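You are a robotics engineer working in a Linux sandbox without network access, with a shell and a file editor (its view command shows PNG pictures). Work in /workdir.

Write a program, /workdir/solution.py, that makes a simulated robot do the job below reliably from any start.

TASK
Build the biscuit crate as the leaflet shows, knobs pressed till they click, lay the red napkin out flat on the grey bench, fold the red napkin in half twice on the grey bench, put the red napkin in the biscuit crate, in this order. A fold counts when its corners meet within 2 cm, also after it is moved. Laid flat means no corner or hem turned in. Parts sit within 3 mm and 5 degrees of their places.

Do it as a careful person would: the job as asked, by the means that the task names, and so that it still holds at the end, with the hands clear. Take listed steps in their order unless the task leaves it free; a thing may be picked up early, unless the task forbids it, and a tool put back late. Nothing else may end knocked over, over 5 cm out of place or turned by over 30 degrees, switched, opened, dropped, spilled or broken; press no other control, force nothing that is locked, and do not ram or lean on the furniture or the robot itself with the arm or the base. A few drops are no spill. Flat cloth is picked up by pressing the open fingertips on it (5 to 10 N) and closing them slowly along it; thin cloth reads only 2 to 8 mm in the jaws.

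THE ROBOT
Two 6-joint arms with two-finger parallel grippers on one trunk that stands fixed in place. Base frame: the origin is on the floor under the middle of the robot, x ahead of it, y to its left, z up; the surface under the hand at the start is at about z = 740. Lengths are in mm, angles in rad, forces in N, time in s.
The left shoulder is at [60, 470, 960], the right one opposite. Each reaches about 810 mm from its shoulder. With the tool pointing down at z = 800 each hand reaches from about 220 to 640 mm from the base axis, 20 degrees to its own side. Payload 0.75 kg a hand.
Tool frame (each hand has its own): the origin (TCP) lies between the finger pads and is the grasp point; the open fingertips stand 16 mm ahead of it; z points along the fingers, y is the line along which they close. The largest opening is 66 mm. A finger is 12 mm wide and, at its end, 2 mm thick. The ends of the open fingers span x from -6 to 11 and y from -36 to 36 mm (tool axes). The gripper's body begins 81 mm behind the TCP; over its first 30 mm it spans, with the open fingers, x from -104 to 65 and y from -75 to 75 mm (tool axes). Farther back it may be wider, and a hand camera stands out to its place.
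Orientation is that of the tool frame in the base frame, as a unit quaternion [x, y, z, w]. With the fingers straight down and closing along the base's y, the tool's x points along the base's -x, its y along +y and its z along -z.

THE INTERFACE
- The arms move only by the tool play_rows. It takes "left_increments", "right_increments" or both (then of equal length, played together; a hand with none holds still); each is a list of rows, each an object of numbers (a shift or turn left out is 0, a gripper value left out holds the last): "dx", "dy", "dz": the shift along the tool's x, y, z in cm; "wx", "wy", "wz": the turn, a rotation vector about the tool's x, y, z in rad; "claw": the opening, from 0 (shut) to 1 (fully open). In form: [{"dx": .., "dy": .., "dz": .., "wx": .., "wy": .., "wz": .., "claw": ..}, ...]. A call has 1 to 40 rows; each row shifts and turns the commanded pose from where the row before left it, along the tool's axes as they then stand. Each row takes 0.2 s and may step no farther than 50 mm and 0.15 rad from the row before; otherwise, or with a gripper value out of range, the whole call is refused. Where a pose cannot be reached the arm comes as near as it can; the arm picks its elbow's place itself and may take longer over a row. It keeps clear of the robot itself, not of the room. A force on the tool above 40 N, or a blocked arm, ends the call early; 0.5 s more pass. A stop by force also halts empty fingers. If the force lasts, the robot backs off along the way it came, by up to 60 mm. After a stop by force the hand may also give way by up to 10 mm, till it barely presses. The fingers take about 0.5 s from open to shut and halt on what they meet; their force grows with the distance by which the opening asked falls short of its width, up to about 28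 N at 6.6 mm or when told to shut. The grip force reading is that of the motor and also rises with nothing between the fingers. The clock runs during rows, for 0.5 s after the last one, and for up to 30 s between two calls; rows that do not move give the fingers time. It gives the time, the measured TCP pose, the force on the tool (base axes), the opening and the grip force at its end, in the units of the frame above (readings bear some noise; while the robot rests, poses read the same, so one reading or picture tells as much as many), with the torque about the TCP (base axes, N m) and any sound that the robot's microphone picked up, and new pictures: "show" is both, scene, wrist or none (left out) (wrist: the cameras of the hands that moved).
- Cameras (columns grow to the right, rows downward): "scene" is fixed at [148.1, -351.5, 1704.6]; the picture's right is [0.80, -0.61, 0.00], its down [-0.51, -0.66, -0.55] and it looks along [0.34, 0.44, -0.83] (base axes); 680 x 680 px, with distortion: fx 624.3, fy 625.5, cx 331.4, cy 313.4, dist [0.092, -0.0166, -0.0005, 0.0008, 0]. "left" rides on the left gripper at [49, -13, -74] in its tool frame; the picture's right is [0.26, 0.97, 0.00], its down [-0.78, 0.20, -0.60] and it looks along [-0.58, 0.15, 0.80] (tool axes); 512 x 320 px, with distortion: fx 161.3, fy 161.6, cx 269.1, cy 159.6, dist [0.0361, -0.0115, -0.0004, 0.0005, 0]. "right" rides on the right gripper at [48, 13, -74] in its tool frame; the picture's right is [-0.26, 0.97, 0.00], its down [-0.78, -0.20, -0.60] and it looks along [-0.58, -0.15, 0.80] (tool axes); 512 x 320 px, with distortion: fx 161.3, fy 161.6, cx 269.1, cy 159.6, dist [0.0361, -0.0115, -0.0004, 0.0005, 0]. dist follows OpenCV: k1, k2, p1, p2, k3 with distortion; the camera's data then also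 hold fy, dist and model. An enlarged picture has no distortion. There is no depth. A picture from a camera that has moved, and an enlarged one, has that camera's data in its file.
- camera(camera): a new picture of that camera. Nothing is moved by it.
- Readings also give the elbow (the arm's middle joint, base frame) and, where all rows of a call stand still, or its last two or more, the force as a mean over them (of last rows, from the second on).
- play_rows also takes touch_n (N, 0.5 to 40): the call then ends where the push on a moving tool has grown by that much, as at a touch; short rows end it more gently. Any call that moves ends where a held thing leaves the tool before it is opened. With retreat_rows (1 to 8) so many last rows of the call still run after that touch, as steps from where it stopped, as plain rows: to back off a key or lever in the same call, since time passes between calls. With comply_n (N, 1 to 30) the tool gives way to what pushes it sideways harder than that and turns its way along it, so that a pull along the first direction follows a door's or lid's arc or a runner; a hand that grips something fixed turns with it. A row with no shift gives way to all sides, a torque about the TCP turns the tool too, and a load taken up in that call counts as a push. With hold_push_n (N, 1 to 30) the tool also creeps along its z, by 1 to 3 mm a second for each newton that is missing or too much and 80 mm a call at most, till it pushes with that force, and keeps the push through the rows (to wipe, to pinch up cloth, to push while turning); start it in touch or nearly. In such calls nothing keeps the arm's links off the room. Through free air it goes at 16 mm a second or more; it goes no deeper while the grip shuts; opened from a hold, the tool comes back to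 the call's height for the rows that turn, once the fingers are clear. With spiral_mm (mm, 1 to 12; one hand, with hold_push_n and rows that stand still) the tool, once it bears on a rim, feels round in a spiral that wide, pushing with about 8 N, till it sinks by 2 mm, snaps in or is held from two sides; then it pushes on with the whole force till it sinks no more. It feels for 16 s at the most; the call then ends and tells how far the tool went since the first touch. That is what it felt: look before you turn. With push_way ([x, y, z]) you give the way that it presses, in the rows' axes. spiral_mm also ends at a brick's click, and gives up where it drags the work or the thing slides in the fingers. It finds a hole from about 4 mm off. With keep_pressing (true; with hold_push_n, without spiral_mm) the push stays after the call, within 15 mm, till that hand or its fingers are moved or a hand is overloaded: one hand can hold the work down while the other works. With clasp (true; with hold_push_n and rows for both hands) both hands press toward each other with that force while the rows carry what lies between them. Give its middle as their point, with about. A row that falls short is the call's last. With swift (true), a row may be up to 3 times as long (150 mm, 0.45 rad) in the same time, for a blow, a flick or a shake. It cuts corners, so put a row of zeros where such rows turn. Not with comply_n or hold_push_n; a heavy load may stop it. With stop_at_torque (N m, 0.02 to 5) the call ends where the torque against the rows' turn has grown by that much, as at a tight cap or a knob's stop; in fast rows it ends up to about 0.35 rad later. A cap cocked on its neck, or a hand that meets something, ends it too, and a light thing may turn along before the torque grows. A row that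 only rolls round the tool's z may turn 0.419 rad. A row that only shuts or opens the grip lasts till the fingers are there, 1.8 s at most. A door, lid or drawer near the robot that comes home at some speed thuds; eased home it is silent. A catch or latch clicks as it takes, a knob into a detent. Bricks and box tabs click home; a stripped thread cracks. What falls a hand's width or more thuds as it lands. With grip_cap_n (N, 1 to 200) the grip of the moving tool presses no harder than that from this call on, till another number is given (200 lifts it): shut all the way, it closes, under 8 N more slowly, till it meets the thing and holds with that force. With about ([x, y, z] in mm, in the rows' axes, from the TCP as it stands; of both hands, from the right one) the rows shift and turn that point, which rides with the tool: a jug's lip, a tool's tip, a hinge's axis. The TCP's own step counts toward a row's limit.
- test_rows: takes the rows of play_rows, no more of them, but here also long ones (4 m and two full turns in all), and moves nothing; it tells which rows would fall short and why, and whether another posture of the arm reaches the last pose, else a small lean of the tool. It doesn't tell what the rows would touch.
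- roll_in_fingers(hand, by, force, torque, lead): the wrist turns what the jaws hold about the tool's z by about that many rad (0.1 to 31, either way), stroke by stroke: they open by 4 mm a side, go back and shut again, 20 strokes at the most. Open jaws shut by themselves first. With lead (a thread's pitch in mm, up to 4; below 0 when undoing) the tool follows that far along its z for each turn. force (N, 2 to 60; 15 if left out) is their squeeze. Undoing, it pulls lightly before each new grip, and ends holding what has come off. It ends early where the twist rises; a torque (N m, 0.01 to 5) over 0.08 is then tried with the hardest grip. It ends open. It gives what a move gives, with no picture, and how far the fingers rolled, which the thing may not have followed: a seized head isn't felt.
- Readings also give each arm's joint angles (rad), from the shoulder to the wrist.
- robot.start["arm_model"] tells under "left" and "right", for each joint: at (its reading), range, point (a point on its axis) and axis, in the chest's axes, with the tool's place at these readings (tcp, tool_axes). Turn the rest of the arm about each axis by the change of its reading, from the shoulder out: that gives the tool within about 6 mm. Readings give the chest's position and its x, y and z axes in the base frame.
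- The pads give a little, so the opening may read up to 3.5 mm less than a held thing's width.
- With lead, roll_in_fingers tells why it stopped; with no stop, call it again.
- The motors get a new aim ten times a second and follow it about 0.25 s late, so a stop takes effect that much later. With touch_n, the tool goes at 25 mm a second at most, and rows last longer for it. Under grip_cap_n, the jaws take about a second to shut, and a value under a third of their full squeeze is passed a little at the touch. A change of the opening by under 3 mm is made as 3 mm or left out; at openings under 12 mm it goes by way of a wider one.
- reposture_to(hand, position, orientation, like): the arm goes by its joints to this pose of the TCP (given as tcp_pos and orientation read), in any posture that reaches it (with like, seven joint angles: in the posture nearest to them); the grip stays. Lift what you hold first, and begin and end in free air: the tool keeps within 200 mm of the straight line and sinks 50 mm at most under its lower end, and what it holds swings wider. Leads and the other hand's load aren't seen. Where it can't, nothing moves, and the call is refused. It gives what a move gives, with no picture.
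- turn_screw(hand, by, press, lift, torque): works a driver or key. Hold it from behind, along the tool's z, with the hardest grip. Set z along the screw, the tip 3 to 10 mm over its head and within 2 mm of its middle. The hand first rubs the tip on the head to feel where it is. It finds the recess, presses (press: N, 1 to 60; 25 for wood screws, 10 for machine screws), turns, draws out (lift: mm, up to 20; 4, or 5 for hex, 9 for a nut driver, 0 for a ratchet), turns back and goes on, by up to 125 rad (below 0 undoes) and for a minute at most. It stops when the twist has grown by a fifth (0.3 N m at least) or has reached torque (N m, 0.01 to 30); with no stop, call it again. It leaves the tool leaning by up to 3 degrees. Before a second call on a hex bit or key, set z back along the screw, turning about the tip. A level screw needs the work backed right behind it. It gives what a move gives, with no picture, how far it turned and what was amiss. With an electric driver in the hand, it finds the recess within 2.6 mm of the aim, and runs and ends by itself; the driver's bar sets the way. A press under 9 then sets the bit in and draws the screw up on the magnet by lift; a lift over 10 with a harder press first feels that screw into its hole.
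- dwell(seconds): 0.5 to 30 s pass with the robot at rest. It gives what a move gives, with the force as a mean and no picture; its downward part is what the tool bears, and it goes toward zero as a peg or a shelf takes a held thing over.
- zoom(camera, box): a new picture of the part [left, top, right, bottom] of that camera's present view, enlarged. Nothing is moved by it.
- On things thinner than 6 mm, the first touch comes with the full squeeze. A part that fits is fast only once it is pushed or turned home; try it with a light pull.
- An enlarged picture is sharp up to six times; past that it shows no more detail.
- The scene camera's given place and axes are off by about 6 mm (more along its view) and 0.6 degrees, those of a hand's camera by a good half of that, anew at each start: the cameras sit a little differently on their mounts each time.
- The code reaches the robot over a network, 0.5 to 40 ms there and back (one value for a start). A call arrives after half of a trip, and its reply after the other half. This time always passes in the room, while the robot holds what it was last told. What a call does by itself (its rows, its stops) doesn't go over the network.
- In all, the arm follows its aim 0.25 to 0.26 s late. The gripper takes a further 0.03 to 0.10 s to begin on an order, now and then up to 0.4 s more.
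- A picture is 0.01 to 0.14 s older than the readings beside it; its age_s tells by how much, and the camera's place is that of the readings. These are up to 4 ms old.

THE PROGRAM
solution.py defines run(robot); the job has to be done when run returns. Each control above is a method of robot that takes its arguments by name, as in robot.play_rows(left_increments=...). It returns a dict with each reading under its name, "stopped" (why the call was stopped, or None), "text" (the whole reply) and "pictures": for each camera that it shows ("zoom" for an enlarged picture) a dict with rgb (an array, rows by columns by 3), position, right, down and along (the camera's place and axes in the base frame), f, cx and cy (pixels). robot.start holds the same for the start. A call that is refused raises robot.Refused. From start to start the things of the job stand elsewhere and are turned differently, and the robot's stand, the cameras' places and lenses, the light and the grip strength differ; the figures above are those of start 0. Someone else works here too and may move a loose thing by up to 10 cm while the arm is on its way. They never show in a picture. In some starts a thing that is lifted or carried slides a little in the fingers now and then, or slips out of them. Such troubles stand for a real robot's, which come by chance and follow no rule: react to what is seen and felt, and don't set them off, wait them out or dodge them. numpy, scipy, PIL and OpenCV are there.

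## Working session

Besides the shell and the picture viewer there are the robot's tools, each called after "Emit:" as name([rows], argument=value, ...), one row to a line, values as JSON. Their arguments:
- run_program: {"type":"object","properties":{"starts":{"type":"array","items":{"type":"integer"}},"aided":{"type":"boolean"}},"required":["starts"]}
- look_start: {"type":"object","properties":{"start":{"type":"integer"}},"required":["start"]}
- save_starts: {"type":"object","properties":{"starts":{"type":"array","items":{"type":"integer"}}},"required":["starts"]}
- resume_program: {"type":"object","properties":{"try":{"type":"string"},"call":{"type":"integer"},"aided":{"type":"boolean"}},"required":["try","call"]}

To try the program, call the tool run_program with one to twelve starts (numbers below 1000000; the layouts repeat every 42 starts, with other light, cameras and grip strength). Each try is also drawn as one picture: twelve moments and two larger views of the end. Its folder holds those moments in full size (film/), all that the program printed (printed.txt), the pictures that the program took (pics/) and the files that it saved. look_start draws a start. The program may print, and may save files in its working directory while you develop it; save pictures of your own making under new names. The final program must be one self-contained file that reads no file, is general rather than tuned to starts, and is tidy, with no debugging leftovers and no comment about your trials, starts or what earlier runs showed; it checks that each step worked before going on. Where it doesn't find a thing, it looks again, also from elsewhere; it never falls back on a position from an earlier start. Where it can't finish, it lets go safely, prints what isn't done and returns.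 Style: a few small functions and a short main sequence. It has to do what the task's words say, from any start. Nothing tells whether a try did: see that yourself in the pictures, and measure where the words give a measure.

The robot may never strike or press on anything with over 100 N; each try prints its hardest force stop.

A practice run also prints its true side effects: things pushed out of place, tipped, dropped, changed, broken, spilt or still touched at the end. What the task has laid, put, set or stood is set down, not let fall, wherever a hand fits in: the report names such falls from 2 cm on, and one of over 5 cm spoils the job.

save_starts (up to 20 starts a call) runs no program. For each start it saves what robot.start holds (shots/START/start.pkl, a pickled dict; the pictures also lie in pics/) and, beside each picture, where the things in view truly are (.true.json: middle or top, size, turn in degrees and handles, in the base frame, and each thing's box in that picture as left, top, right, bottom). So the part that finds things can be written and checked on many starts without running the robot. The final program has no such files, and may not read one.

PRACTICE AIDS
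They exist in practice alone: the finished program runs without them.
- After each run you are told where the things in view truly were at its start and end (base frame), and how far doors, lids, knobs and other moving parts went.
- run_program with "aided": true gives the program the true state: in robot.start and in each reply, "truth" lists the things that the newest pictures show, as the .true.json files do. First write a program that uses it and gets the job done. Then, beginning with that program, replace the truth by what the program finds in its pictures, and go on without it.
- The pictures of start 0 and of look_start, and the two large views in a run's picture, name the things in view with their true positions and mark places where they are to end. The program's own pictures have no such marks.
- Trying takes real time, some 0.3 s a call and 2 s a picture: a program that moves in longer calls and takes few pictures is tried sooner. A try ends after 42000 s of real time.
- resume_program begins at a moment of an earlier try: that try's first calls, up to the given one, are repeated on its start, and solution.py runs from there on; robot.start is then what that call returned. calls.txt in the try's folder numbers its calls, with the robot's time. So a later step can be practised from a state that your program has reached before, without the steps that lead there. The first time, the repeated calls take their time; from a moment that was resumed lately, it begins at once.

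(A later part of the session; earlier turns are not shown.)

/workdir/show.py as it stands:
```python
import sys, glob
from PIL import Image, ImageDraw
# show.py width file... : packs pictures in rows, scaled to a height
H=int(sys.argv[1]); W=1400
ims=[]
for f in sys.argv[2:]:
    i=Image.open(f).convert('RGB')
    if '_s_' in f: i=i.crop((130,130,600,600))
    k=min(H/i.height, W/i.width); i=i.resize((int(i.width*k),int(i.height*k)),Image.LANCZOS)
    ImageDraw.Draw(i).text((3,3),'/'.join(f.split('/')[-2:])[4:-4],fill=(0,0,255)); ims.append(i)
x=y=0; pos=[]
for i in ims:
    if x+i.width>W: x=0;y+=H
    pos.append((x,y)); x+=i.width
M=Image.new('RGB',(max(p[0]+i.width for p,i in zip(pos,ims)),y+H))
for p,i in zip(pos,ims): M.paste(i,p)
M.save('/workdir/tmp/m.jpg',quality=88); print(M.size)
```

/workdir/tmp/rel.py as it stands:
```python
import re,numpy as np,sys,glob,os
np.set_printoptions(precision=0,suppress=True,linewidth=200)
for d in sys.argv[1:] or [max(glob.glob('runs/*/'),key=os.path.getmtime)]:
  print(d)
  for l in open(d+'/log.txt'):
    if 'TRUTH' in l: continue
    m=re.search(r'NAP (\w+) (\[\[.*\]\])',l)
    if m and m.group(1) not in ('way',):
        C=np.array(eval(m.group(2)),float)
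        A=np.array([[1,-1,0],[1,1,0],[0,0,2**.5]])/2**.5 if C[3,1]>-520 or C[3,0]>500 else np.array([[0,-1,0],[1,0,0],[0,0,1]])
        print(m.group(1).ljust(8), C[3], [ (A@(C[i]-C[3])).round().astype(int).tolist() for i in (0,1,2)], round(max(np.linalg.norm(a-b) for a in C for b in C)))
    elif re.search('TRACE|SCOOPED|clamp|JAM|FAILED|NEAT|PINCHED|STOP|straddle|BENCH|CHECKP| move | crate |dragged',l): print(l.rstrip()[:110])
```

Emit:
resume_program(try="158_start78", call=947, aided=true)

```text
start 78: the program ran to its end; ended at 1328 s after 45 calls; force stops 0; side effects: none; picture: runs/164_start78/film.png
truly, at the start (base frame, mm): crate base middle [430.0, 54.0, 779.0], turned -111.0 degrees; green fir side middle [475.0, 405.0, 773.0], turned 0.0 degrees; red star side middle [475.0, 370.0, 773.0], turned 0.0 degrees; cream arched side middle [475.0, 335.0, 784.0], turned 0.0 degrees; green fir side middle [475.0, 300.0, 773.0], turned 0.0 degrees; handle rail middle [475.0, 486.0, 781.0], turned 0.0 degrees; handle rail middle [475.0, 443.0, 781.0], turned 0.0 degrees; red corner knob middle [297.0, 308.0, 759.0], turned 26.0 degrees; red corner knob middle [285.0, 261.0, 751.0], turned -15.0 degrees; red corner knob middle [267.0, 405.0, 751.0], turned -137.0 degrees; red corner knob middle [499.0, 269.0, 753.0], turned -71.0 degrees; red napkin middle [435.0, -219.0, 757.0], its own corners [[403.0, -262.0, 741.0], [344.0, -197.0, 741.0], [428.0, -112.0, 741.0], [533.0, -303.0, 741.0]], 34% lying open; grey bench top [645.0, 30.0, 740.0], turned 90.0 degrees; biscuit crate top [430.0, 54.0, 749.0], turned -111.0 degrees; crate parts board middle [450.0, 390.0, 750.0], turned -90.0 degrees
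truly, at the end (base frame, mm): crate base middle [640.0, -367.0, 779.0], turned -91.0 degrees; green fir side middle [638.0, -482.0, 775.0], turned 179.0 degrees; red star side middle [525.0, -366.0, 775.0], turned -91.0 degrees; cream arched side middle [755.0, -369.0, 786.0], turned 89.0 degrees; green fir side middle [641.0, -252.0, 775.0], turned -1.0 degrees; handle rail middle [637.0, -483.0, 822.0], turned 179.0 degrees; handle rail middle [642.0, -252.0, 822.0], turned -1.0 degrees; red corner knob middle [523.0, -480.0, 823.0], turned 23.0 degrees; red corner knob middle [757.0, -254.0, 823.0], turned 67.0 degrees; red corner knob middle [527.0, -250.0, 823.0], turned 3.0 degrees; red corner knob middle [753.0, -484.0, 823.0], turned 104.0 degrees; red napkin middle [631.0, -370.0, 753.0], its own corners [[702.0, -449.0, 756.0], [705.0, -449.0, 752.0], [709.0, -453.0, 751.0], [698.0, -450.0, 756.0]], 26% lying open; grey bench top [645.0, 30.0, 740.0], turned 90.0 degrees; biscuit crate top [640.0, -367.0, 749.0], turned -91.0 degrees; crate parts board middle [449.0, 390.0, 750.0], turned -90.0 degrees
```

```bash
cd /workdir; python3 tmp/rel.py $(ls -td runs/*/|head -2|tac) | grep -v TRUTH; python3 show.py 200 $(for d in $(ls -td runs/*/|head -2|tac); do ls $d/p*{curled,shut,laid}*.jpg $d/v*.jpg; done)
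```

```text
runs/163_start78/
loose    [ 368. -609.  753.] [[1, 2, -8], [1, 3, -8], [3, 6, -9]] 11
curled   [ 377. -540.  799.] [[9, 1, -2], [12, 3, -4], [15, 7, -7]] 18
1275 #960 TRACE shut 3.60 5.80
shut     [ 382. -541.  801.] [[6, -1, -5], [8, 1, -6], [11, 4, -10]] 15
hang     [ 389. -473. 1125.] [[3, -3, -6], [5, -2, -8], [8, 1, -13]] 15
laid     [ 659. -406.  798.] [[5, 2, -4], [7, 6, -6], [8, 10, -8]] 15
1303 #975    crate in look 0.77
in       [ 702. -447.  766.] [[0, 3, -1], [1, 3, -2], [1, 6, -2]] 7
1303 #976 NEAT 4 [-0.6  4.2  4.4  5.3] squares 20 regular 20 [3.1 3.6 5.2 5.6 7.2 7.4]
patted   [ 711. -451.  756.] [[0, 3, -2], [1, 4, -4], [-1, 7, -4]] 8
1328 #992    crate in look 0.75
1328 #992 NEAT 4 [ 3.   3.9  5.7 14.4] squares 19 regular 19 [2.7 2.9 4.1 5.4 7.5 7.5]
runs/164_start78/
loose    [ 369. -610.  748.] [[0, 0, -3], [1, 1, -3], [2, 5, -3]] 6
curled   [ 382. -545.  797.] [[5, -5, 0], [7, -3, -2], [9, 1, -4]] 10
1275 #960 TRACE shut 3.60 3.20
shut     [ 385. -542.  797.] [[1, -5, -2], [4, -4, -3], [8, 0, -5]] 9
hang     [ 391. -473. 1122.] [[-3, -4, -3], [-1, -4, -6], [3, -1, -9]] 10
laid     [ 654. -412.  790.] [[4, -1, -4], [5, 2, -4], [8, 5, -5]] 10
1303 #975    crate in look 0.76
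in       [ 693. -448.  765.] [[5, 5, -6], [8, 6, -10], [13, 8, -14]] 21
1303 #976 NEAT 4 [0.4 4.2 4.6 5.4] squares 20 regular 20 [5.5 5.6 5.8 6.  6.4 6.9]
patted   [ 698. -450.  756.] [[2, 4, 0], [4, 6, -4], [10, 6, -5]] 12
1328 #992    crate in look 0.77
1328 #992 NEAT 4 [0.6 2.  4.6 6. ] squares 20 regular 20 [5.4 5.7 5.8 5.9 6.4 6.5]
(1360, 400)
```

View /workdir/tmp/m.jpg

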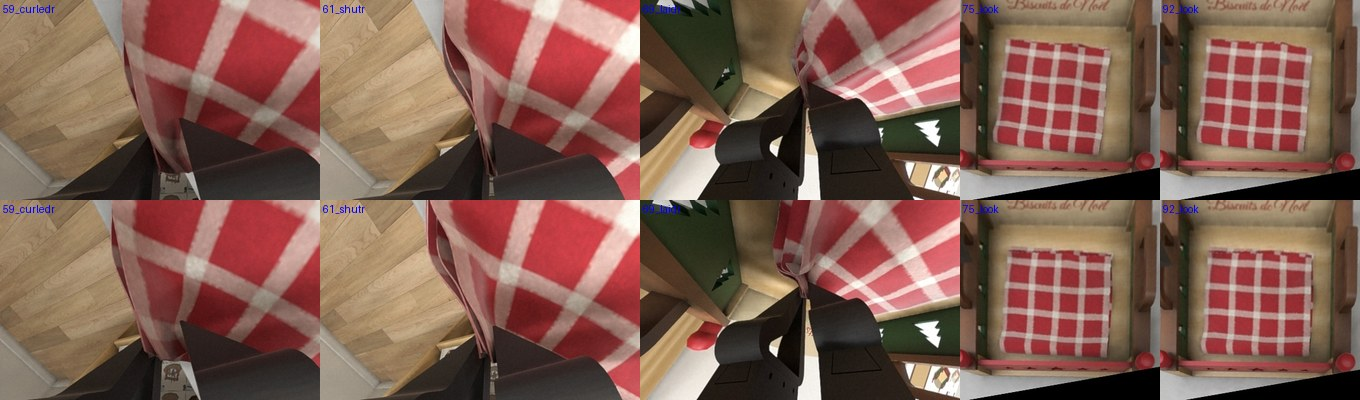

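```bash
cd /workdir && ls && ls lib exp && wc -l lib/* && cat lib/o_fold.py
```

```text
exp
exp0.py
fake.py
last.sh
lastn.sh
lg.sh
lib
lib_v1
lib_v10
lib_v11
lib_v12
lib_v13
lib_v14
lib_v15
lib_v16
lib_v17
lib_v18
lib_v19
lib_v2
lib_v3
lib_v4
lib_v5
lib_v6
lib_v7
lib_v8
lib_v9
lk.py
load.py
lr.sh
mk.sh
mock.py
montage.py
pics
runs
shots
show.py
solution.py
start0
strip.py
sub.py
t1.py
t10.py
t11.py
t12.py
t13.py
t14.py
t15.py
t16.py
t17.py
t18.py
t19.py
t2.py
t20.py
t21.py
t22.py
t23.py
t24.py
t25.py
t26.py
t27.py
t28.py
t29.py
t3.py
t30.py
t31.py
t32.py
t33.py
t34.py
t35.py
t36.py
t4.py
t40.py
t41.py
t42.py
t43.py
t5.py
t6.py
t7.py
t8.py
t9.py
tmp
exp:
asm.py
cl.py
cl2.py
cloth.py
d_all.py
d_away.py
d_b.py
d_c.py
d_close.py
d_e.py
d_f2.py
d_f3.py
d_f4.py
d_f5.py
d_g.py
d_in.py
d_k.py
d_l.py
d_m.py
d_n.py
d_o.py
d_p.py
d_p1.py
d_p2.py
d_s.py
d_sc.py
d_t.py
d_u.py
d_v.py
d_w.py
e1.py
e10.py
e2.py
e3.py
e4.py
e5.py
e6.py
e7.py
e8.py
e9.py
f1.py
f2.py
fp.py
fs.py
ft.py
full.py
g1.py
n1.py
n10.py
n11.py
n12.py
n13.py
n14.py
n2.py
n3.py
n4.py
n5.py
n6.py
n7.py
n8.py
n9.py
prelude.py
r1.py
r2.py
r3.py
r4.py
s1.py
s2.py
s3.py
s4.py
s5.py
s6.py
s7.py
s8.py
t1.py
u0.py
u1.py
u2.py
u3.py
u4.py
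u5.py
v1.py
w1.py
w2.py
w3.py
wr.py
x_f0.py
x_f1.py
x_f2.py
x_iron.py
z.py
z1.py
z2.py
z3.py
zz.py

lib:
a_geom.py
base0.py
c_eye.py
d_shape.py
dev.py
e_fit.py
f_parts.py
g_arm.py
h_cell.py
i_find.py
j_crate.py
k_knobs.py
l_napkin.py
m_hold.py
n_flat.py
o_fold.py
p_main.py
    81 lib/a_geom.py
    38 lib/base0.py
    84 lib/c_eye.py
    65 lib/d_shape.py
   122 lib/dev.py
   178 lib/e_fit.py
    35 lib/f_parts.py
   297 lib/g_arm.py
   106 lib/h_cell.py
    30 lib/i_find.py
   275 lib/j_crate.py
   333 lib/k_knobs.py
   195 lib/l_napkin.py
   304 lib/m_hold.py
   224 lib/n_flat.py
   276 lib/o_fold.py
    87 lib/p_main.py
  2730 total


# ---------------------------------------------------------------- folding the napkin

STRIP_AT = frame(MIDDLE + [5, -8, 0], turn(Z, 90))     # x points from the hems to the crease
TIP_AT = np.array([455, -115, BENCH + 1])          # where the right hand can stand upright on the folded napkin's loose corner


def neat(look, layers):
    """Whether the napkin lies as one rectangle of the size that so many layers make, with the squares of its top layer in their rows."""
    places = look.squares(0.42)
    if len(places) < 8:
        return False
    corners = look.box()
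    excess = np.sort(np.linalg.norm(corners - np.roll(corners, 1, axis=0), axis=1)) - SIDE / np.array([2, 2, layers / 2, layers / 2])
    numbers, steps = grid_of(places)
    bends = places - numbers @ steps
    regular = len(np.unique(numbers[np.linalg.norm(bends - np.median(bends, axis=0), axis=1) < 9], axis=0))
    log('NEAT', layers, excess, 'squares', len(places), 'regular', regular, np.sort(np.linalg.norm(bends - np.median(bends, axis=0), axis=1))[-6:])
    if ORACLE[0] is not None: return ORACLE[0] #D
    return regular >= 64 / layers - 2 and np.all(excess > -12) and np.all(excess < [14, 16, 20, 26])


def laid_corners(cell, layers, look=None):
    """The corners of the napkin, which has to lie neatly folded."""
    cam = 'right' if look else 'scene' #D
    look = look or find_napkin(cell, (450, 0), 290)
    gaps(cell.robot, 'laid%d' % layers, layers, cam)
    if not neat(look, layers):
        raise Failed("the napkin is not neatly folded")
    return look.box()


def pinch_middle(cell, corners):
    """Pinches up a ridge across the middle of the flat napkin, with a hand at each end of it. False if the hands get no hold."""
    ends, stances = np.array([corners[2:].mean(0), corners[:2].mean(0)]), {}
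    across = unit(ends[0] - ends[1])
    for arm, end in zip(cell.arms, ends):
        side = side_of(arm)
        _, stances[arm], arm.inner = footing(cell, arm, end - 20 * side * across, heading(across) - 90, 44, [side], -side * np.arange(0.1, 0.65, 0.1))
        if stances[arm] is None:
            raise Failed("the napkin is out of reach")
        swing_over(arm, posed(stances[arm]), HOVER)
    nip(stances, 44, 2)
    gaps(cell.robot, 'pinched')
    return got_hold(*stances)


def lay_double(cell):
    """Lifts the ridge till both halves hang side by side in front of the bench, and draws them on to it over the edge."""
    starts = {arm: stance_of(arm) for arm in cell.arms}
    span = np.linalg.norm(np.subtract(*starts.values())[:2])
    lean = lambda arm, k: tipped(side_of(arm) * Y, 0.1) + tipped(X, 0.5 * k)
    route = lambda *stops: {arm: [holding(arm, [x, side_of(arm) * span / 2, BENCH + up], 0, lean(arm, k)) for x, up, k in stops] for arm in starts}
    glide({arm: [moved(start, 140 * Z)] for arm, start in starts.items()}, 12, 0)
    glide(route((330, 200, 0), (210, 200, 0)), 16, 4)
    gaps(cell.robot, 'hung')
    glide(route((210, 110, 0), (255, 70, 0), (330, 40, 0.4), (420, 24, 1), (440, 17, 1)), 11, 2)
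    gaps(cell.robot, 'down')
    peek(cell.arms, 'down')
    glide({arm: [moved(stance_of(arm), [8, 0, 3])] for arm in cell.arms}, 3, 2, 24, grip_cap_n=200)
    glide({arm: [eased(arm, moved(stance_of(arm), [22, 0, up])) for up in (18, 90)] for arm in cell.arms}, 10)
    gaps(cell.robot, 'out')


def fold_once(cell):
    if not any(pinch_middle(cell, lay_flat(cell)) for _ in range(4)):
        raise Failed("the napkin is not folded")
    lay_double(cell)


def strip_pose(corners):
    sides = corners - np.roll(corners, 1, axis=0)
    return frame(corners.mean(0), turn(Z, wrap(heading(max(sides, key=np.linalg.norm)) + 45, 180) + 45))


def turn_strip(cell, start):
    """Turns the once folded napkin on the bench till one of its ends is toward the robot and its crease is on the left."""
    poses = [nudged(start, np.repeat([min(2 * k, 1), k], 3) * gap(start, STRIP_AT)) @ np.diag([1, 1 + 0.02 * k, 1, 1]) for k in np.linspace(0, 1, 11)]
    slide({arm: [eased(arm, np.r_[apply(T, spot)[:2], BENCH + 3, tipped(side_of(arm) * Y, 0.28), yaw + heading(T[:, 0])]) for T in poses]
           for arm, spot, yaw in ((cell.left, (30, 120, 0), -45), (cell.right, (0, -110, 0), -90))})


def turn_over(cell, corners):
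    """Takes the near end of the once folded napkin with both hands, and lays it on the far end. False if the hands get no hold."""
    inward, across = heading(corners[1:3].mean(0) - corners.mean(0)), unit(corners[3] - corners[0])
    ends = {cell.left: corners[[3, 2]] - 18 * across, cell.right: corners[:2] + 50 * across}
    if not scoop(cell, {arm: (end[0], inward) for arm, end in ends.items()}, 48, 2, {arm: -side_of(arm) for arm in ends},
                 {arm: -side_of(arm) * np.arange(0.3, 0.65, 0.1) for arm in ends}) or not got_hold(*ends):
        return False
    gaps(cell.robot, 'scooped')
    route = lambda *stops: {arm: [holding(arm, far + along * level(inward) + up * Z, inward, tipped(side_of(arm) * Y, 0.3)) for along, up in stops]
                            for arm, (_, far) in ends.items()}
    glide(route((-280, 45), (-235, 85), (-172, 105), (-116, 75), (-92, 52)), 10, 2)
    gaps(cell.robot, 'apex')
    for arm, end in ends.items():    # the napkin has crept while it was taken up
        edge = look_with(cell, arm, end[1], 60).edge(end[1], inward + 180)
        log('   far edge', end[1], edge)
        end[1] = end[1] - 10 * level(inward) if edge is None else edge
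    glide(route((-60, 35), (-41, 20)), 10, 2)
    gaps(cell.robot, 'down')
    peek(ends, 'down')
    roll_out(cell.arms, inward, 34, 44)
    gaps(cell.robot, 'out')
    return True


def fold_again(cell):
    for _ in range(7):
        corners = laid_corners(cell, 2)
        log('strip', deg(gap(STRIP_AT, strip_pose(corners))))
        if np.any(np.abs(gap(STRIP_AT, strip_pose(corners))[[0, 1, 5]]) > [10, 20, 0.09]):
            turn_strip(cell, strip_pose(corners))
        elif turn_over(cell, corners):
            return
    raise Failed("the napkin is not folded twice")


def loose_corner(corners):
    """The place where the twice folded napkin's four corners meet, and the heading from there into the cloth."""
    tip = max(corners, key=lambda corner: corner @ level(-70))
    return tip, heading(corners.mean(0) - tip)


def draw_near(arm, corners, by):
    """Slides the folded napkin over the bench by its leading corner."""
    lead = max(corners, key=lambda corner: corner @ by)
    spot = lead + 42 * unit(corners.mean(0) - lead) + 3 * Z
    slide({arm: [holding(arm, spot + k * by, heading(lead - arm.shoulder) + 90 * arm.inner) for k in np.linspace(0, 1, 5)]}, 4)


def pat(arm, tip, inward, clear=115):
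    """Presses the folded napkin's loose corner flat, step by step out to its tip."""
    at = lambda back, up=0: holding(arm, tip + back * level(inward) + (2 + up) * Z, inward)
    swing_over(arm, posed(at(30)), BENCH + clear)
    glide({arm: [at(30, 40)]}, 14, 0, 0)
    come_near({arm: at(42)}, 0)
    for back in (28, 15):
        touch({arm: at(back)})
        bear([arm], 15)
        lift_off([arm], 5)
    back_off([arm], clear)
    gaps(arm.robot, 'patted', cam='right')


def press_fold(cell):
    """Draws the folded napkin to where the right hand can stand upright on it, and presses its corners together."""
    corners = laid_corners(cell, 4)
    for _ in range(3):
        if np.linalg.norm(TIP_AT - loose_corner(corners)[0]) > 50:
            draw_near(cell.right, corners, TIP_AT - loose_corner(corners)[0])
            corners = laid_corners(cell, 4)
    pat(cell.right, *loose_corner(corners))


# ---------------------------------------------------------------- putting the napkin in

CRATE_ASIDE = frame([378, -402, BENCH], turn(Z, -3))
CRATE_AHEAD = frame([640, -366, BENCH])
LANE = 368.0                             # how far ahead the folded napkin is slid to the bench's end
OVERHANG = 40.0                          # how far its corner stands out there


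def find_bench_end(cell):
    """Notes where the grey bench gives way to the wooden floor on the right."""
    cell.bench_end, ys = -np.inf, MAP[:, 0, 1]
    for y in (-510, -470, -560):
        look = look_over(cell, cell.right, (LANE, y), 170)
        seen = look.free & (np.abs(MAP[..., 0] - LANE) < 70)
        warmth = np.ma.array(look.warmth, mask=~seen).mean(1).filled(np.nan)
        drop = np.nan_to_num(np.convolve(warmth, np.repeat([-1, 0, 1], [6, 1, 6]) / 6, "same")) * (ys < -460)
        log('BENCH END', ys[drop.argmax()], float(drop.max()))
        if drop.max() > 0.15:
            cell.bench_end = ys[drop.argmax()]
            return
    raise Failed("the bench's end is not to be seen")


def hang_over(cell):
    """Slides the folded napkin, loose corner first, till that stands out over the bench's end. Gives that corner."""
    arm, corners = cell.right, laid_corners(cell, 4)
    for _ in range(7):
        tip, inward = loose_corner(corners)
        log('TRACE hang over', tip, inward)
        if tip[1] < cell.bench_end - OVERHANG + 5 and abs(tip[0] - LANE) < 25 and abs(inward - 90) < 15:
            return tip
        goal = [LANE, max(tip[1] - 260, cell.bench_end - OVERHANG), tip[2]]
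        ways = zip(np.linspace(tip, goal, 7), np.interp(range(7), [0, 3], [inward, 90]))
        slide({arm: [holding(arm, point + (OVERHANG + 16) * level(way) + 3 * Z, way) for point, way in ways]}, 6)
        corners = laid_corners(cell, 4, look_over(cell, arm, goal + 100 * Y))
    raise Failed("the folded napkin does not come to the bench's end")


def take_by_faces(cell, tip):
    """Shuts the right hand on the overhanging corner from above and below, and lifts the napkin by it. False if it gets no hold."""
    arm, inward, brink = cell.right, 80, np.array([tip[0], cell.bench_end, BENCH])
    at = lambda along, up, lean=1.3: np.r_[brink + along * level(inward) + up * Z, tipped(-level(inward), lean), inward - 90]
    swing_over(arm, posed(at(-68, 0)), BENCH + 90)
    glide({arm: [at(-68, -5)]}, 14, 0, OPENING)
    arm.settle()
    glide({arm: [at(-50, -5), at(-34, -8), at(2, -8)]}, 6, 1)    # the lowest layer droops
    peek([arm], 'round', 60)
    widths = np.arange(60, 11, -8)
    play({arm: [posed(at(0.1 * width - 4, 4 - 0.18 * width)) for width in widths]}, widths, grip_cap_n=200)
    gaps(cell.robot, 'loose', cam='right')
    glide({arm: [at(*stop) for stop in P['curl']]}, 5, 1, P.get('loose'))
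    gaps(cell.robot, 'curled', cam='right')
    peek([arm], 'curled')
    set_jaws([arm], 0.5)
    log('TRACE shut', arm.width, arm.squeeze)
    peek([arm], 'shut')
    gaps(cell.robot, 'shut', cam='right')
    if arm.width < 1.2:
        glide({arm: [at(-68, 0), at(-68, 90)]}, 10, 0, OPENING)
        return False
    glide({arm: [at(45, 85, 0.1), eased(arm, at(110, 190, 0.1))]})
    back_off([arm], 345)
    return True


def put_in(cell):
    """Lays the folded napkin down from one corner of the crate toward the opposite one."""
    arm = cell.right
    inward = lambda: heading(cell.base.T[:, 0]) + 135
    route = lambda *stops: {arm: [holding(arm, cell.base.T[:3, 3] + along * level(inward()) + (FLOOR + up) * Z, inward()) for along, up in stops]}
    move_crate(cell, arm, CRATE_AHEAD, 13)
    find_bench_end(cell)
    checkpoint(cell, 'ahead')
    if not any(take_by_faces(cell, hang_over(cell)) for _ in range(3)):
        raise Failed("the folded napkin is not taken up")
    gaps(cell.robot, 'hang')
    watch_from(cell, 100)
    find_crate(cell)
    glide(route((70, 337), (85, 232)), 14, 3)
    checkpoint(cell, 'over')
    glide(route((85, 202), (50, 150), (5, 98), (-40, 50), (-62, 20)), 8, 2)
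    gaps(cell.robot, 'laid', cam='right')
    peek([arm], 'laid', 70)
    roll_out([arm], inward() + 180, 14, 36, 180)
    park(cell.left)


def look_in_crate(cell):
    back_off([cell.right], 180)
    return look_over(cell, cell.right, cell.base.T[:3, 3], 140, FLOOR + 3)


def tidy_in_crate(cell):
    """Presses down the corners by which the napkin was held, and checks that it is still neatly folded."""
    arm, look = cell.right, look_in_crate(cell)
    gaps(cell.robot, 'in', 4, 'right')
    if look.area > 0.15 * SIDE ** 2:
        neat(look, 4) #D
        tip = apply(cell.base.T, np.clip(apply(inv(cell.base.T), look.box()[1]), -84, 84)) + FLOOR * Z
        pat(arm, tip, heading(cell.base.T[:, 0]) + 135, 180)
        look = look_in_crate(cell)
        gaps(cell.robot, 'stroked', 4, 'right')
    if not neat(look, 4):
        raise Failed("the napkin does not lie folded in the crate")


def start_over(cell):
    """Fetches the napkin back, out of the crate or from the bench's end, and moves the crate aside again."""
    for _ in range(8 * (cell.base.T[0, 3] > CRATE_ASIDE[0, 3] + 40)):
        look, floor = look_in_crate(cell), FLOOR + 2
        if look.area < 0.03 * SIDE ** 2:
            look, floor = find_napkin(cell, (430, -250)), 0
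            if look.points[:, 1].min() > -235:
                break
        cell.room_over = relief(cell.things)
        arm = pluck_up(cell, look, floor)
        if arm:
            back_off([arm], 200)
            trail(arm, (330, 150), (500, -100))
            let_go(arm)
    move_crate(cell, cell.right, CRATE_ASIDE, 13)
```

```bash
cd /workdir && cat lib/p_main.py lib/h_cell.py && cat mk.sh exp/full.py && cat d_f5.py exp/d_f5.py 2>/dev/null
```

```text
# ---------------------------------------------------------------- the job

def free_hands(cell):
    """Sets down whatever the hands hold, and takes them clear."""
    room_over = relief(cell.things)
    for arm in cell.arms:
        for elsewhere in (False, True):
            with contextlib.suppress(Failed, cell.robot.Refused):
                if 1 < arm.width < 27 and arm.squeeze > 0.25:
                    if elsewhere:
                        arm.swing(frame([400, 330 * side_of(arm), CARRY + 25], pointing_down()))
                    spare = room_over(apply(arm.goal, hand_points(arm.width))) - 26
                    glide({arm: [at_height(arm, stance_of(arm)[2] - BENCH - max(spare, 0))]}, 10)
                break
        with contextlib.suppress(Failed, cell.robot.Refused):
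            any(arm.play([arm.goal] * 3, max(arm.width, 36), grip_cap_n=200) for _ in range(2))
            back_off([arm], 170)
    for arm in cell.arms:
        with contextlib.suppress(Failed, cell.robot.Refused):
            park(arm)


def persist(cell, step, tries, undo=None):
    """Does a step. After a failure it frees the hands, undoes what is in the way, and begins the step anew."""
    for attempt in range(tries):
        try:
            if attempt and undo:
                undo(cell)
            return step(cell)
        except (Failed, cell.robot.Refused) as reason:
            log('RETRY', step.__name__, reason)
            if attempt == tries - 1 or not cell.has_time():
                raise
            free_hands(cell)


def build_crate(cell):
    parts = survey(cell)
    for arm in cell.arms:
        calibrate(cell, arm, cell.base)
        park(arm)
    persist(cell, put_aside, 3)
    move_crate(cell, cell.left, CRATE_AT, 9)
    if len(cell.right.sightings) < 4:    # the base stood too far from that arm
        watch_from(cell, 100)
        find_crate(cell)
        park(cell.left)
        calibrate(cell, cell.right, cell.base)
    build_walls(cell, parts)
    checkpoint(cell, 'walls')
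    persist(cell, fit_knobs, 3)


def make_room(cell):
    """Moves the crate from between the hands to the right."""
    put_aside(cell)
    if cell.base.T[1, 3] > CRATE_AT[1, 3]:
        keep_in_reach(cell)
    move_crate(cell, cell.right, CRATE_ASIDE, 13)


def stow_napkin(cell):
    fold_once(cell)
    checkpoint(cell, 'once')
    fold_again(cell)
    press_fold(cell)
    checkpoint(cell, 'twice')
    put_in(cell)
    tidy_in_crate(cell)


def run(robot):
    robot = Spy(robot) #D
    cell = Cell(robot)
    try:
        build_crate(cell)
        checkpoint(cell, 'built')
        persist(cell, make_room, 3)
        checkpoint(cell, 'room')
        persist(cell, stow_napkin, 30, start_over)
        log('DONE')
    except (Failed, robot.Refused) as reason:
        print(f"Not done: {reason}.")
        log('FAILED', reason)
    free_hands(cell)


# ---------------------------------------------------------------- looking

CLOSE = (3, 1.5, 0.8, 0.6)               # how far (mm) the rounds of a fit look for an edge
NEAR = (8, 5) + CLOSE
FAR = (30, 20, 12) + NEAR
PATIENCE = 7000.0                        # seconds after which nothing is begun anew


class Cell:
    """The robot, and what is known of the things on the bench."""

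    def __init__(self, robot):
        self.robot = robot
        self.arms = self.left, self.right = Arm(robot, "left"), Arm(robot, "right")
        self.scene = Camera(robot, "scene")
        self.scene_eye = self.scene.first.eye
        self.things, self.base, self.rack = [], None, None
        self.watcher = self.right        # the arm whose camera is on the crate
        self.chance = np.random.default_rng(0)     # varies the way of a renewed attempt
        self.missed = []                 # places where the napkin has just not been got hold of
        self.layings = 0                 # how often in a row the open napkin has been laid out anew
        self.unpressed = None            # a knob that is on its peg but not yet pressed home
        self.bench_end = -np.inf         # where the bench ends on the right, once that has been seen
        self.built = {}                  # the parts on the base, each with its place in the base's frame

    def has_time(self):
        return max(arm.clock for arm in self.arms) < PATIENCE

    def other(self, arm):
        return self.left if arm is self.right else self.right

    def place_crate(self, T):
        self.base.T = T
        for part, place in self.built.items():
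            part.T = T @ place

    def views(self, regions, arms=(), scene=True, trust=1.0):
        """Enlarged pictures of each region (a set of points), each with a Guess of its camera."""
        views = []
        if scene:
            eye = Guess(self.scene_eye, None, 0.3 * trust, 0.02 * trust)
            views += [(self.scene.shoot(self.scene.box_round(points, eye.T)), eye) for points in regions]
        for arm in arms:
            pictures = [arm.camera.shoot(arm.camera.box_round(points, arm.eye(arm.joints))) for points in regions]
            eye = Guess(arm.eye(arm.joints_of(pictures[len(pictures) // 2])), None, trust, 0.15 * trust)
            views += [(picture, eye) for picture in pictures]
        return views

    def fit(self, views, things, reaches=NEAR):
        fit(views, things, [t for t in self.things if t not in things], reaches)


def aimed(arm, target, distance, bearing, elevation, roll=0.0, off=25.0):
    """The tool pose from which the hand's camera sees the target clear of the fingers."""
    sight = -(np.cos(np.radians(elevation)) * level(bearing) + np.sin(np.radians(elevation)) * Z)
    right = unit(np.cross(Z, sight))
    axes = np.column_stack([right, np.cross(sight, right), sight]) @ turn(Z, roll) @ turn(X, -off)
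    return frame(target - distance * sight, axes) @ inv(arm.mount)


def park(*arms):
    for arm in arms:
        T = frame([250, 470 if arm.side == "left" else -450, 1020], pointing_down())
        if not np.allclose(arm.goal, T):
            arm.swing(T)


def clear_view(cell, middle):
    """Takes the hands to where they hide least of a place from the scene camera."""
    arm, eye = cell.right, cell.scene_eye[:3, 3]
    sights = unit(np.r_[middle[:2], BENCH] + block(*[np.linspace(-210, 210, 11)] * 2, [0]) - eye)

    def hidden(T):
        body = arm.bones(arm.posture(T)).reshape(-1, 3) - eye
        return np.mean(np.linalg.norm(np.cross(sights[:, None], body), axis=-1).min(1) < 65)

    park(*cell.arms)
    rest = min(arm.goal, frame([230, -620, 950], pointing_down(-40)), frame([760, -450, 930], pointing_down(0, 50)), key=hidden)
    if rest is not arm.goal:
        arm.swing(rest)


def calibrate(cell, arm, base):
    """Finds the errors of an arm's readings by looking at the crate's base from several sides."""
    side = 1 if arm.side == "left" else -1
    for distance, turned, elevation, roll in ((300, 0, 55, 0), (260, 35, 65, 50), (300, -30, 45, -40), (240, 20, 80, -50),
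                                              (360, 30, 40, 10), (260, -15, 60, 60), (330, 0, 70, 0)):
        target = base.T[:3, 3] + 30 * Z
        T = aimed(arm, target, distance, heading(arm.shoulder - target) + side * turned, elevation, side * roll)
        if arm.posture(T) is None:
            continue
        arm.swing(T)
        arm.grip(OPENING, 1)
        base.expect(base.T)
        picture = arm.camera.shoot()
        eye = Guess(arm.eye(arm.joints_of(picture)), None, 10, 4)
        cell.fit([(picture, eye)], [base], (30,) + FAR)
        pictures = [arm.camera.shoot(arm.camera.box_round(apply(base.T, block(xs, ys, [0, 80])), eye.T, 0))
                    for xs in ((-140, -40), (40, 140)) for ys in ((-140, -40), (40, 140))]
        cell.fit([(picture, eye) for picture in pictures], [base], CLOSE)
        log('cal', arm.side, base.matched, base.seen, gap(eye.prior, eye.T)[:3], np.degrees(gap(eye.prior, eye.T)[3:]))
        if base.share > 0.45:
            arm.learn(arm.joints_of(pictures[2]), eye)
    log('errors', np.degrees(arm.errors[:6]), arm.errors[6:12])
#!/bin/bash
# usage: mk.sh exp-file
cd /workdir; cat lib/[a-z]_*.py lib/dev.py "$@" > solution.py; python3 -c "import ast;ast.parse(open('solution.py').read())"


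PATIENCE = 2000.0; P['oracle'] = 24; PEEK[0] = False
_build = build_crate
def build_crate(cell):
    try: _build(cell)
    except (Failed, cell.robot.Refused) as e:
        log('BUILD FAILED', e); print('BUILD FAILED', e); free_hands(cell)
def peeking(f):
    def g(*a):
        PEEK[0] = True
        try: return f(*a)
        finally: PEEK[0] = False
    return g
lay_double, fold_again, press_fold, put_in = map(peeking, (lay_double, fold_again, press_fold, put_in))
_tidy = tidy_in_crate
def tidy_in_crate(cell):
    peeking(_tidy)(cell)
    log('STOWED'); print('stowed', CLOCK)
    if CLOCK[0] < PATIENCE - 450: raise Failed('once more')
PEEK[0] = True
arm = cell.right; arm.inner = 1
take_by_faces(cell, np.array(P.get('tip', [367., -610, 741])))
gaps(cell.robot, 'hang')
inward = lambda: heading(cell.base.T[:, 0]) + P.get('way', 135)
route = lambda *stops: {arm: [holding(arm, cell.base.T[:3, 3] + along * level(inward()) + (FLOOR + up) * Z, inward()) for along, up in stops]}
if P.get('flip'): arm.inner = -1
if P.get('trace'): watch_from(cell, 100)
glide(route((70, 337), (85, 232)), 14, 3)

for stops in P['lay']:
    glide(route(*stops), 8, 2)
    if P.get('trace'): trace(cell, 'way')
gaps(cell.robot, 'laid', cam='right')
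peek([arm], 'laid', 70)
roll_out([arm], inward() + 180, *P['roll'], 180)
look = look_in_crate(cell)
gaps(cell.robot, 'in', 4, 'right'); neat(look, 4)
if P.get('pat', 1):
    tip = apply(cell.base.T, np.clip(apply(inv(cell.base.T), look.box()[1]), -84, 84)) + FLOOR * Z
    arm.inner = 1
    pat(arm, tip, heading(cell.base.T[:, 0]) + 135, 180)
    look = look_in_crate(cell); neat(look, 4)
```

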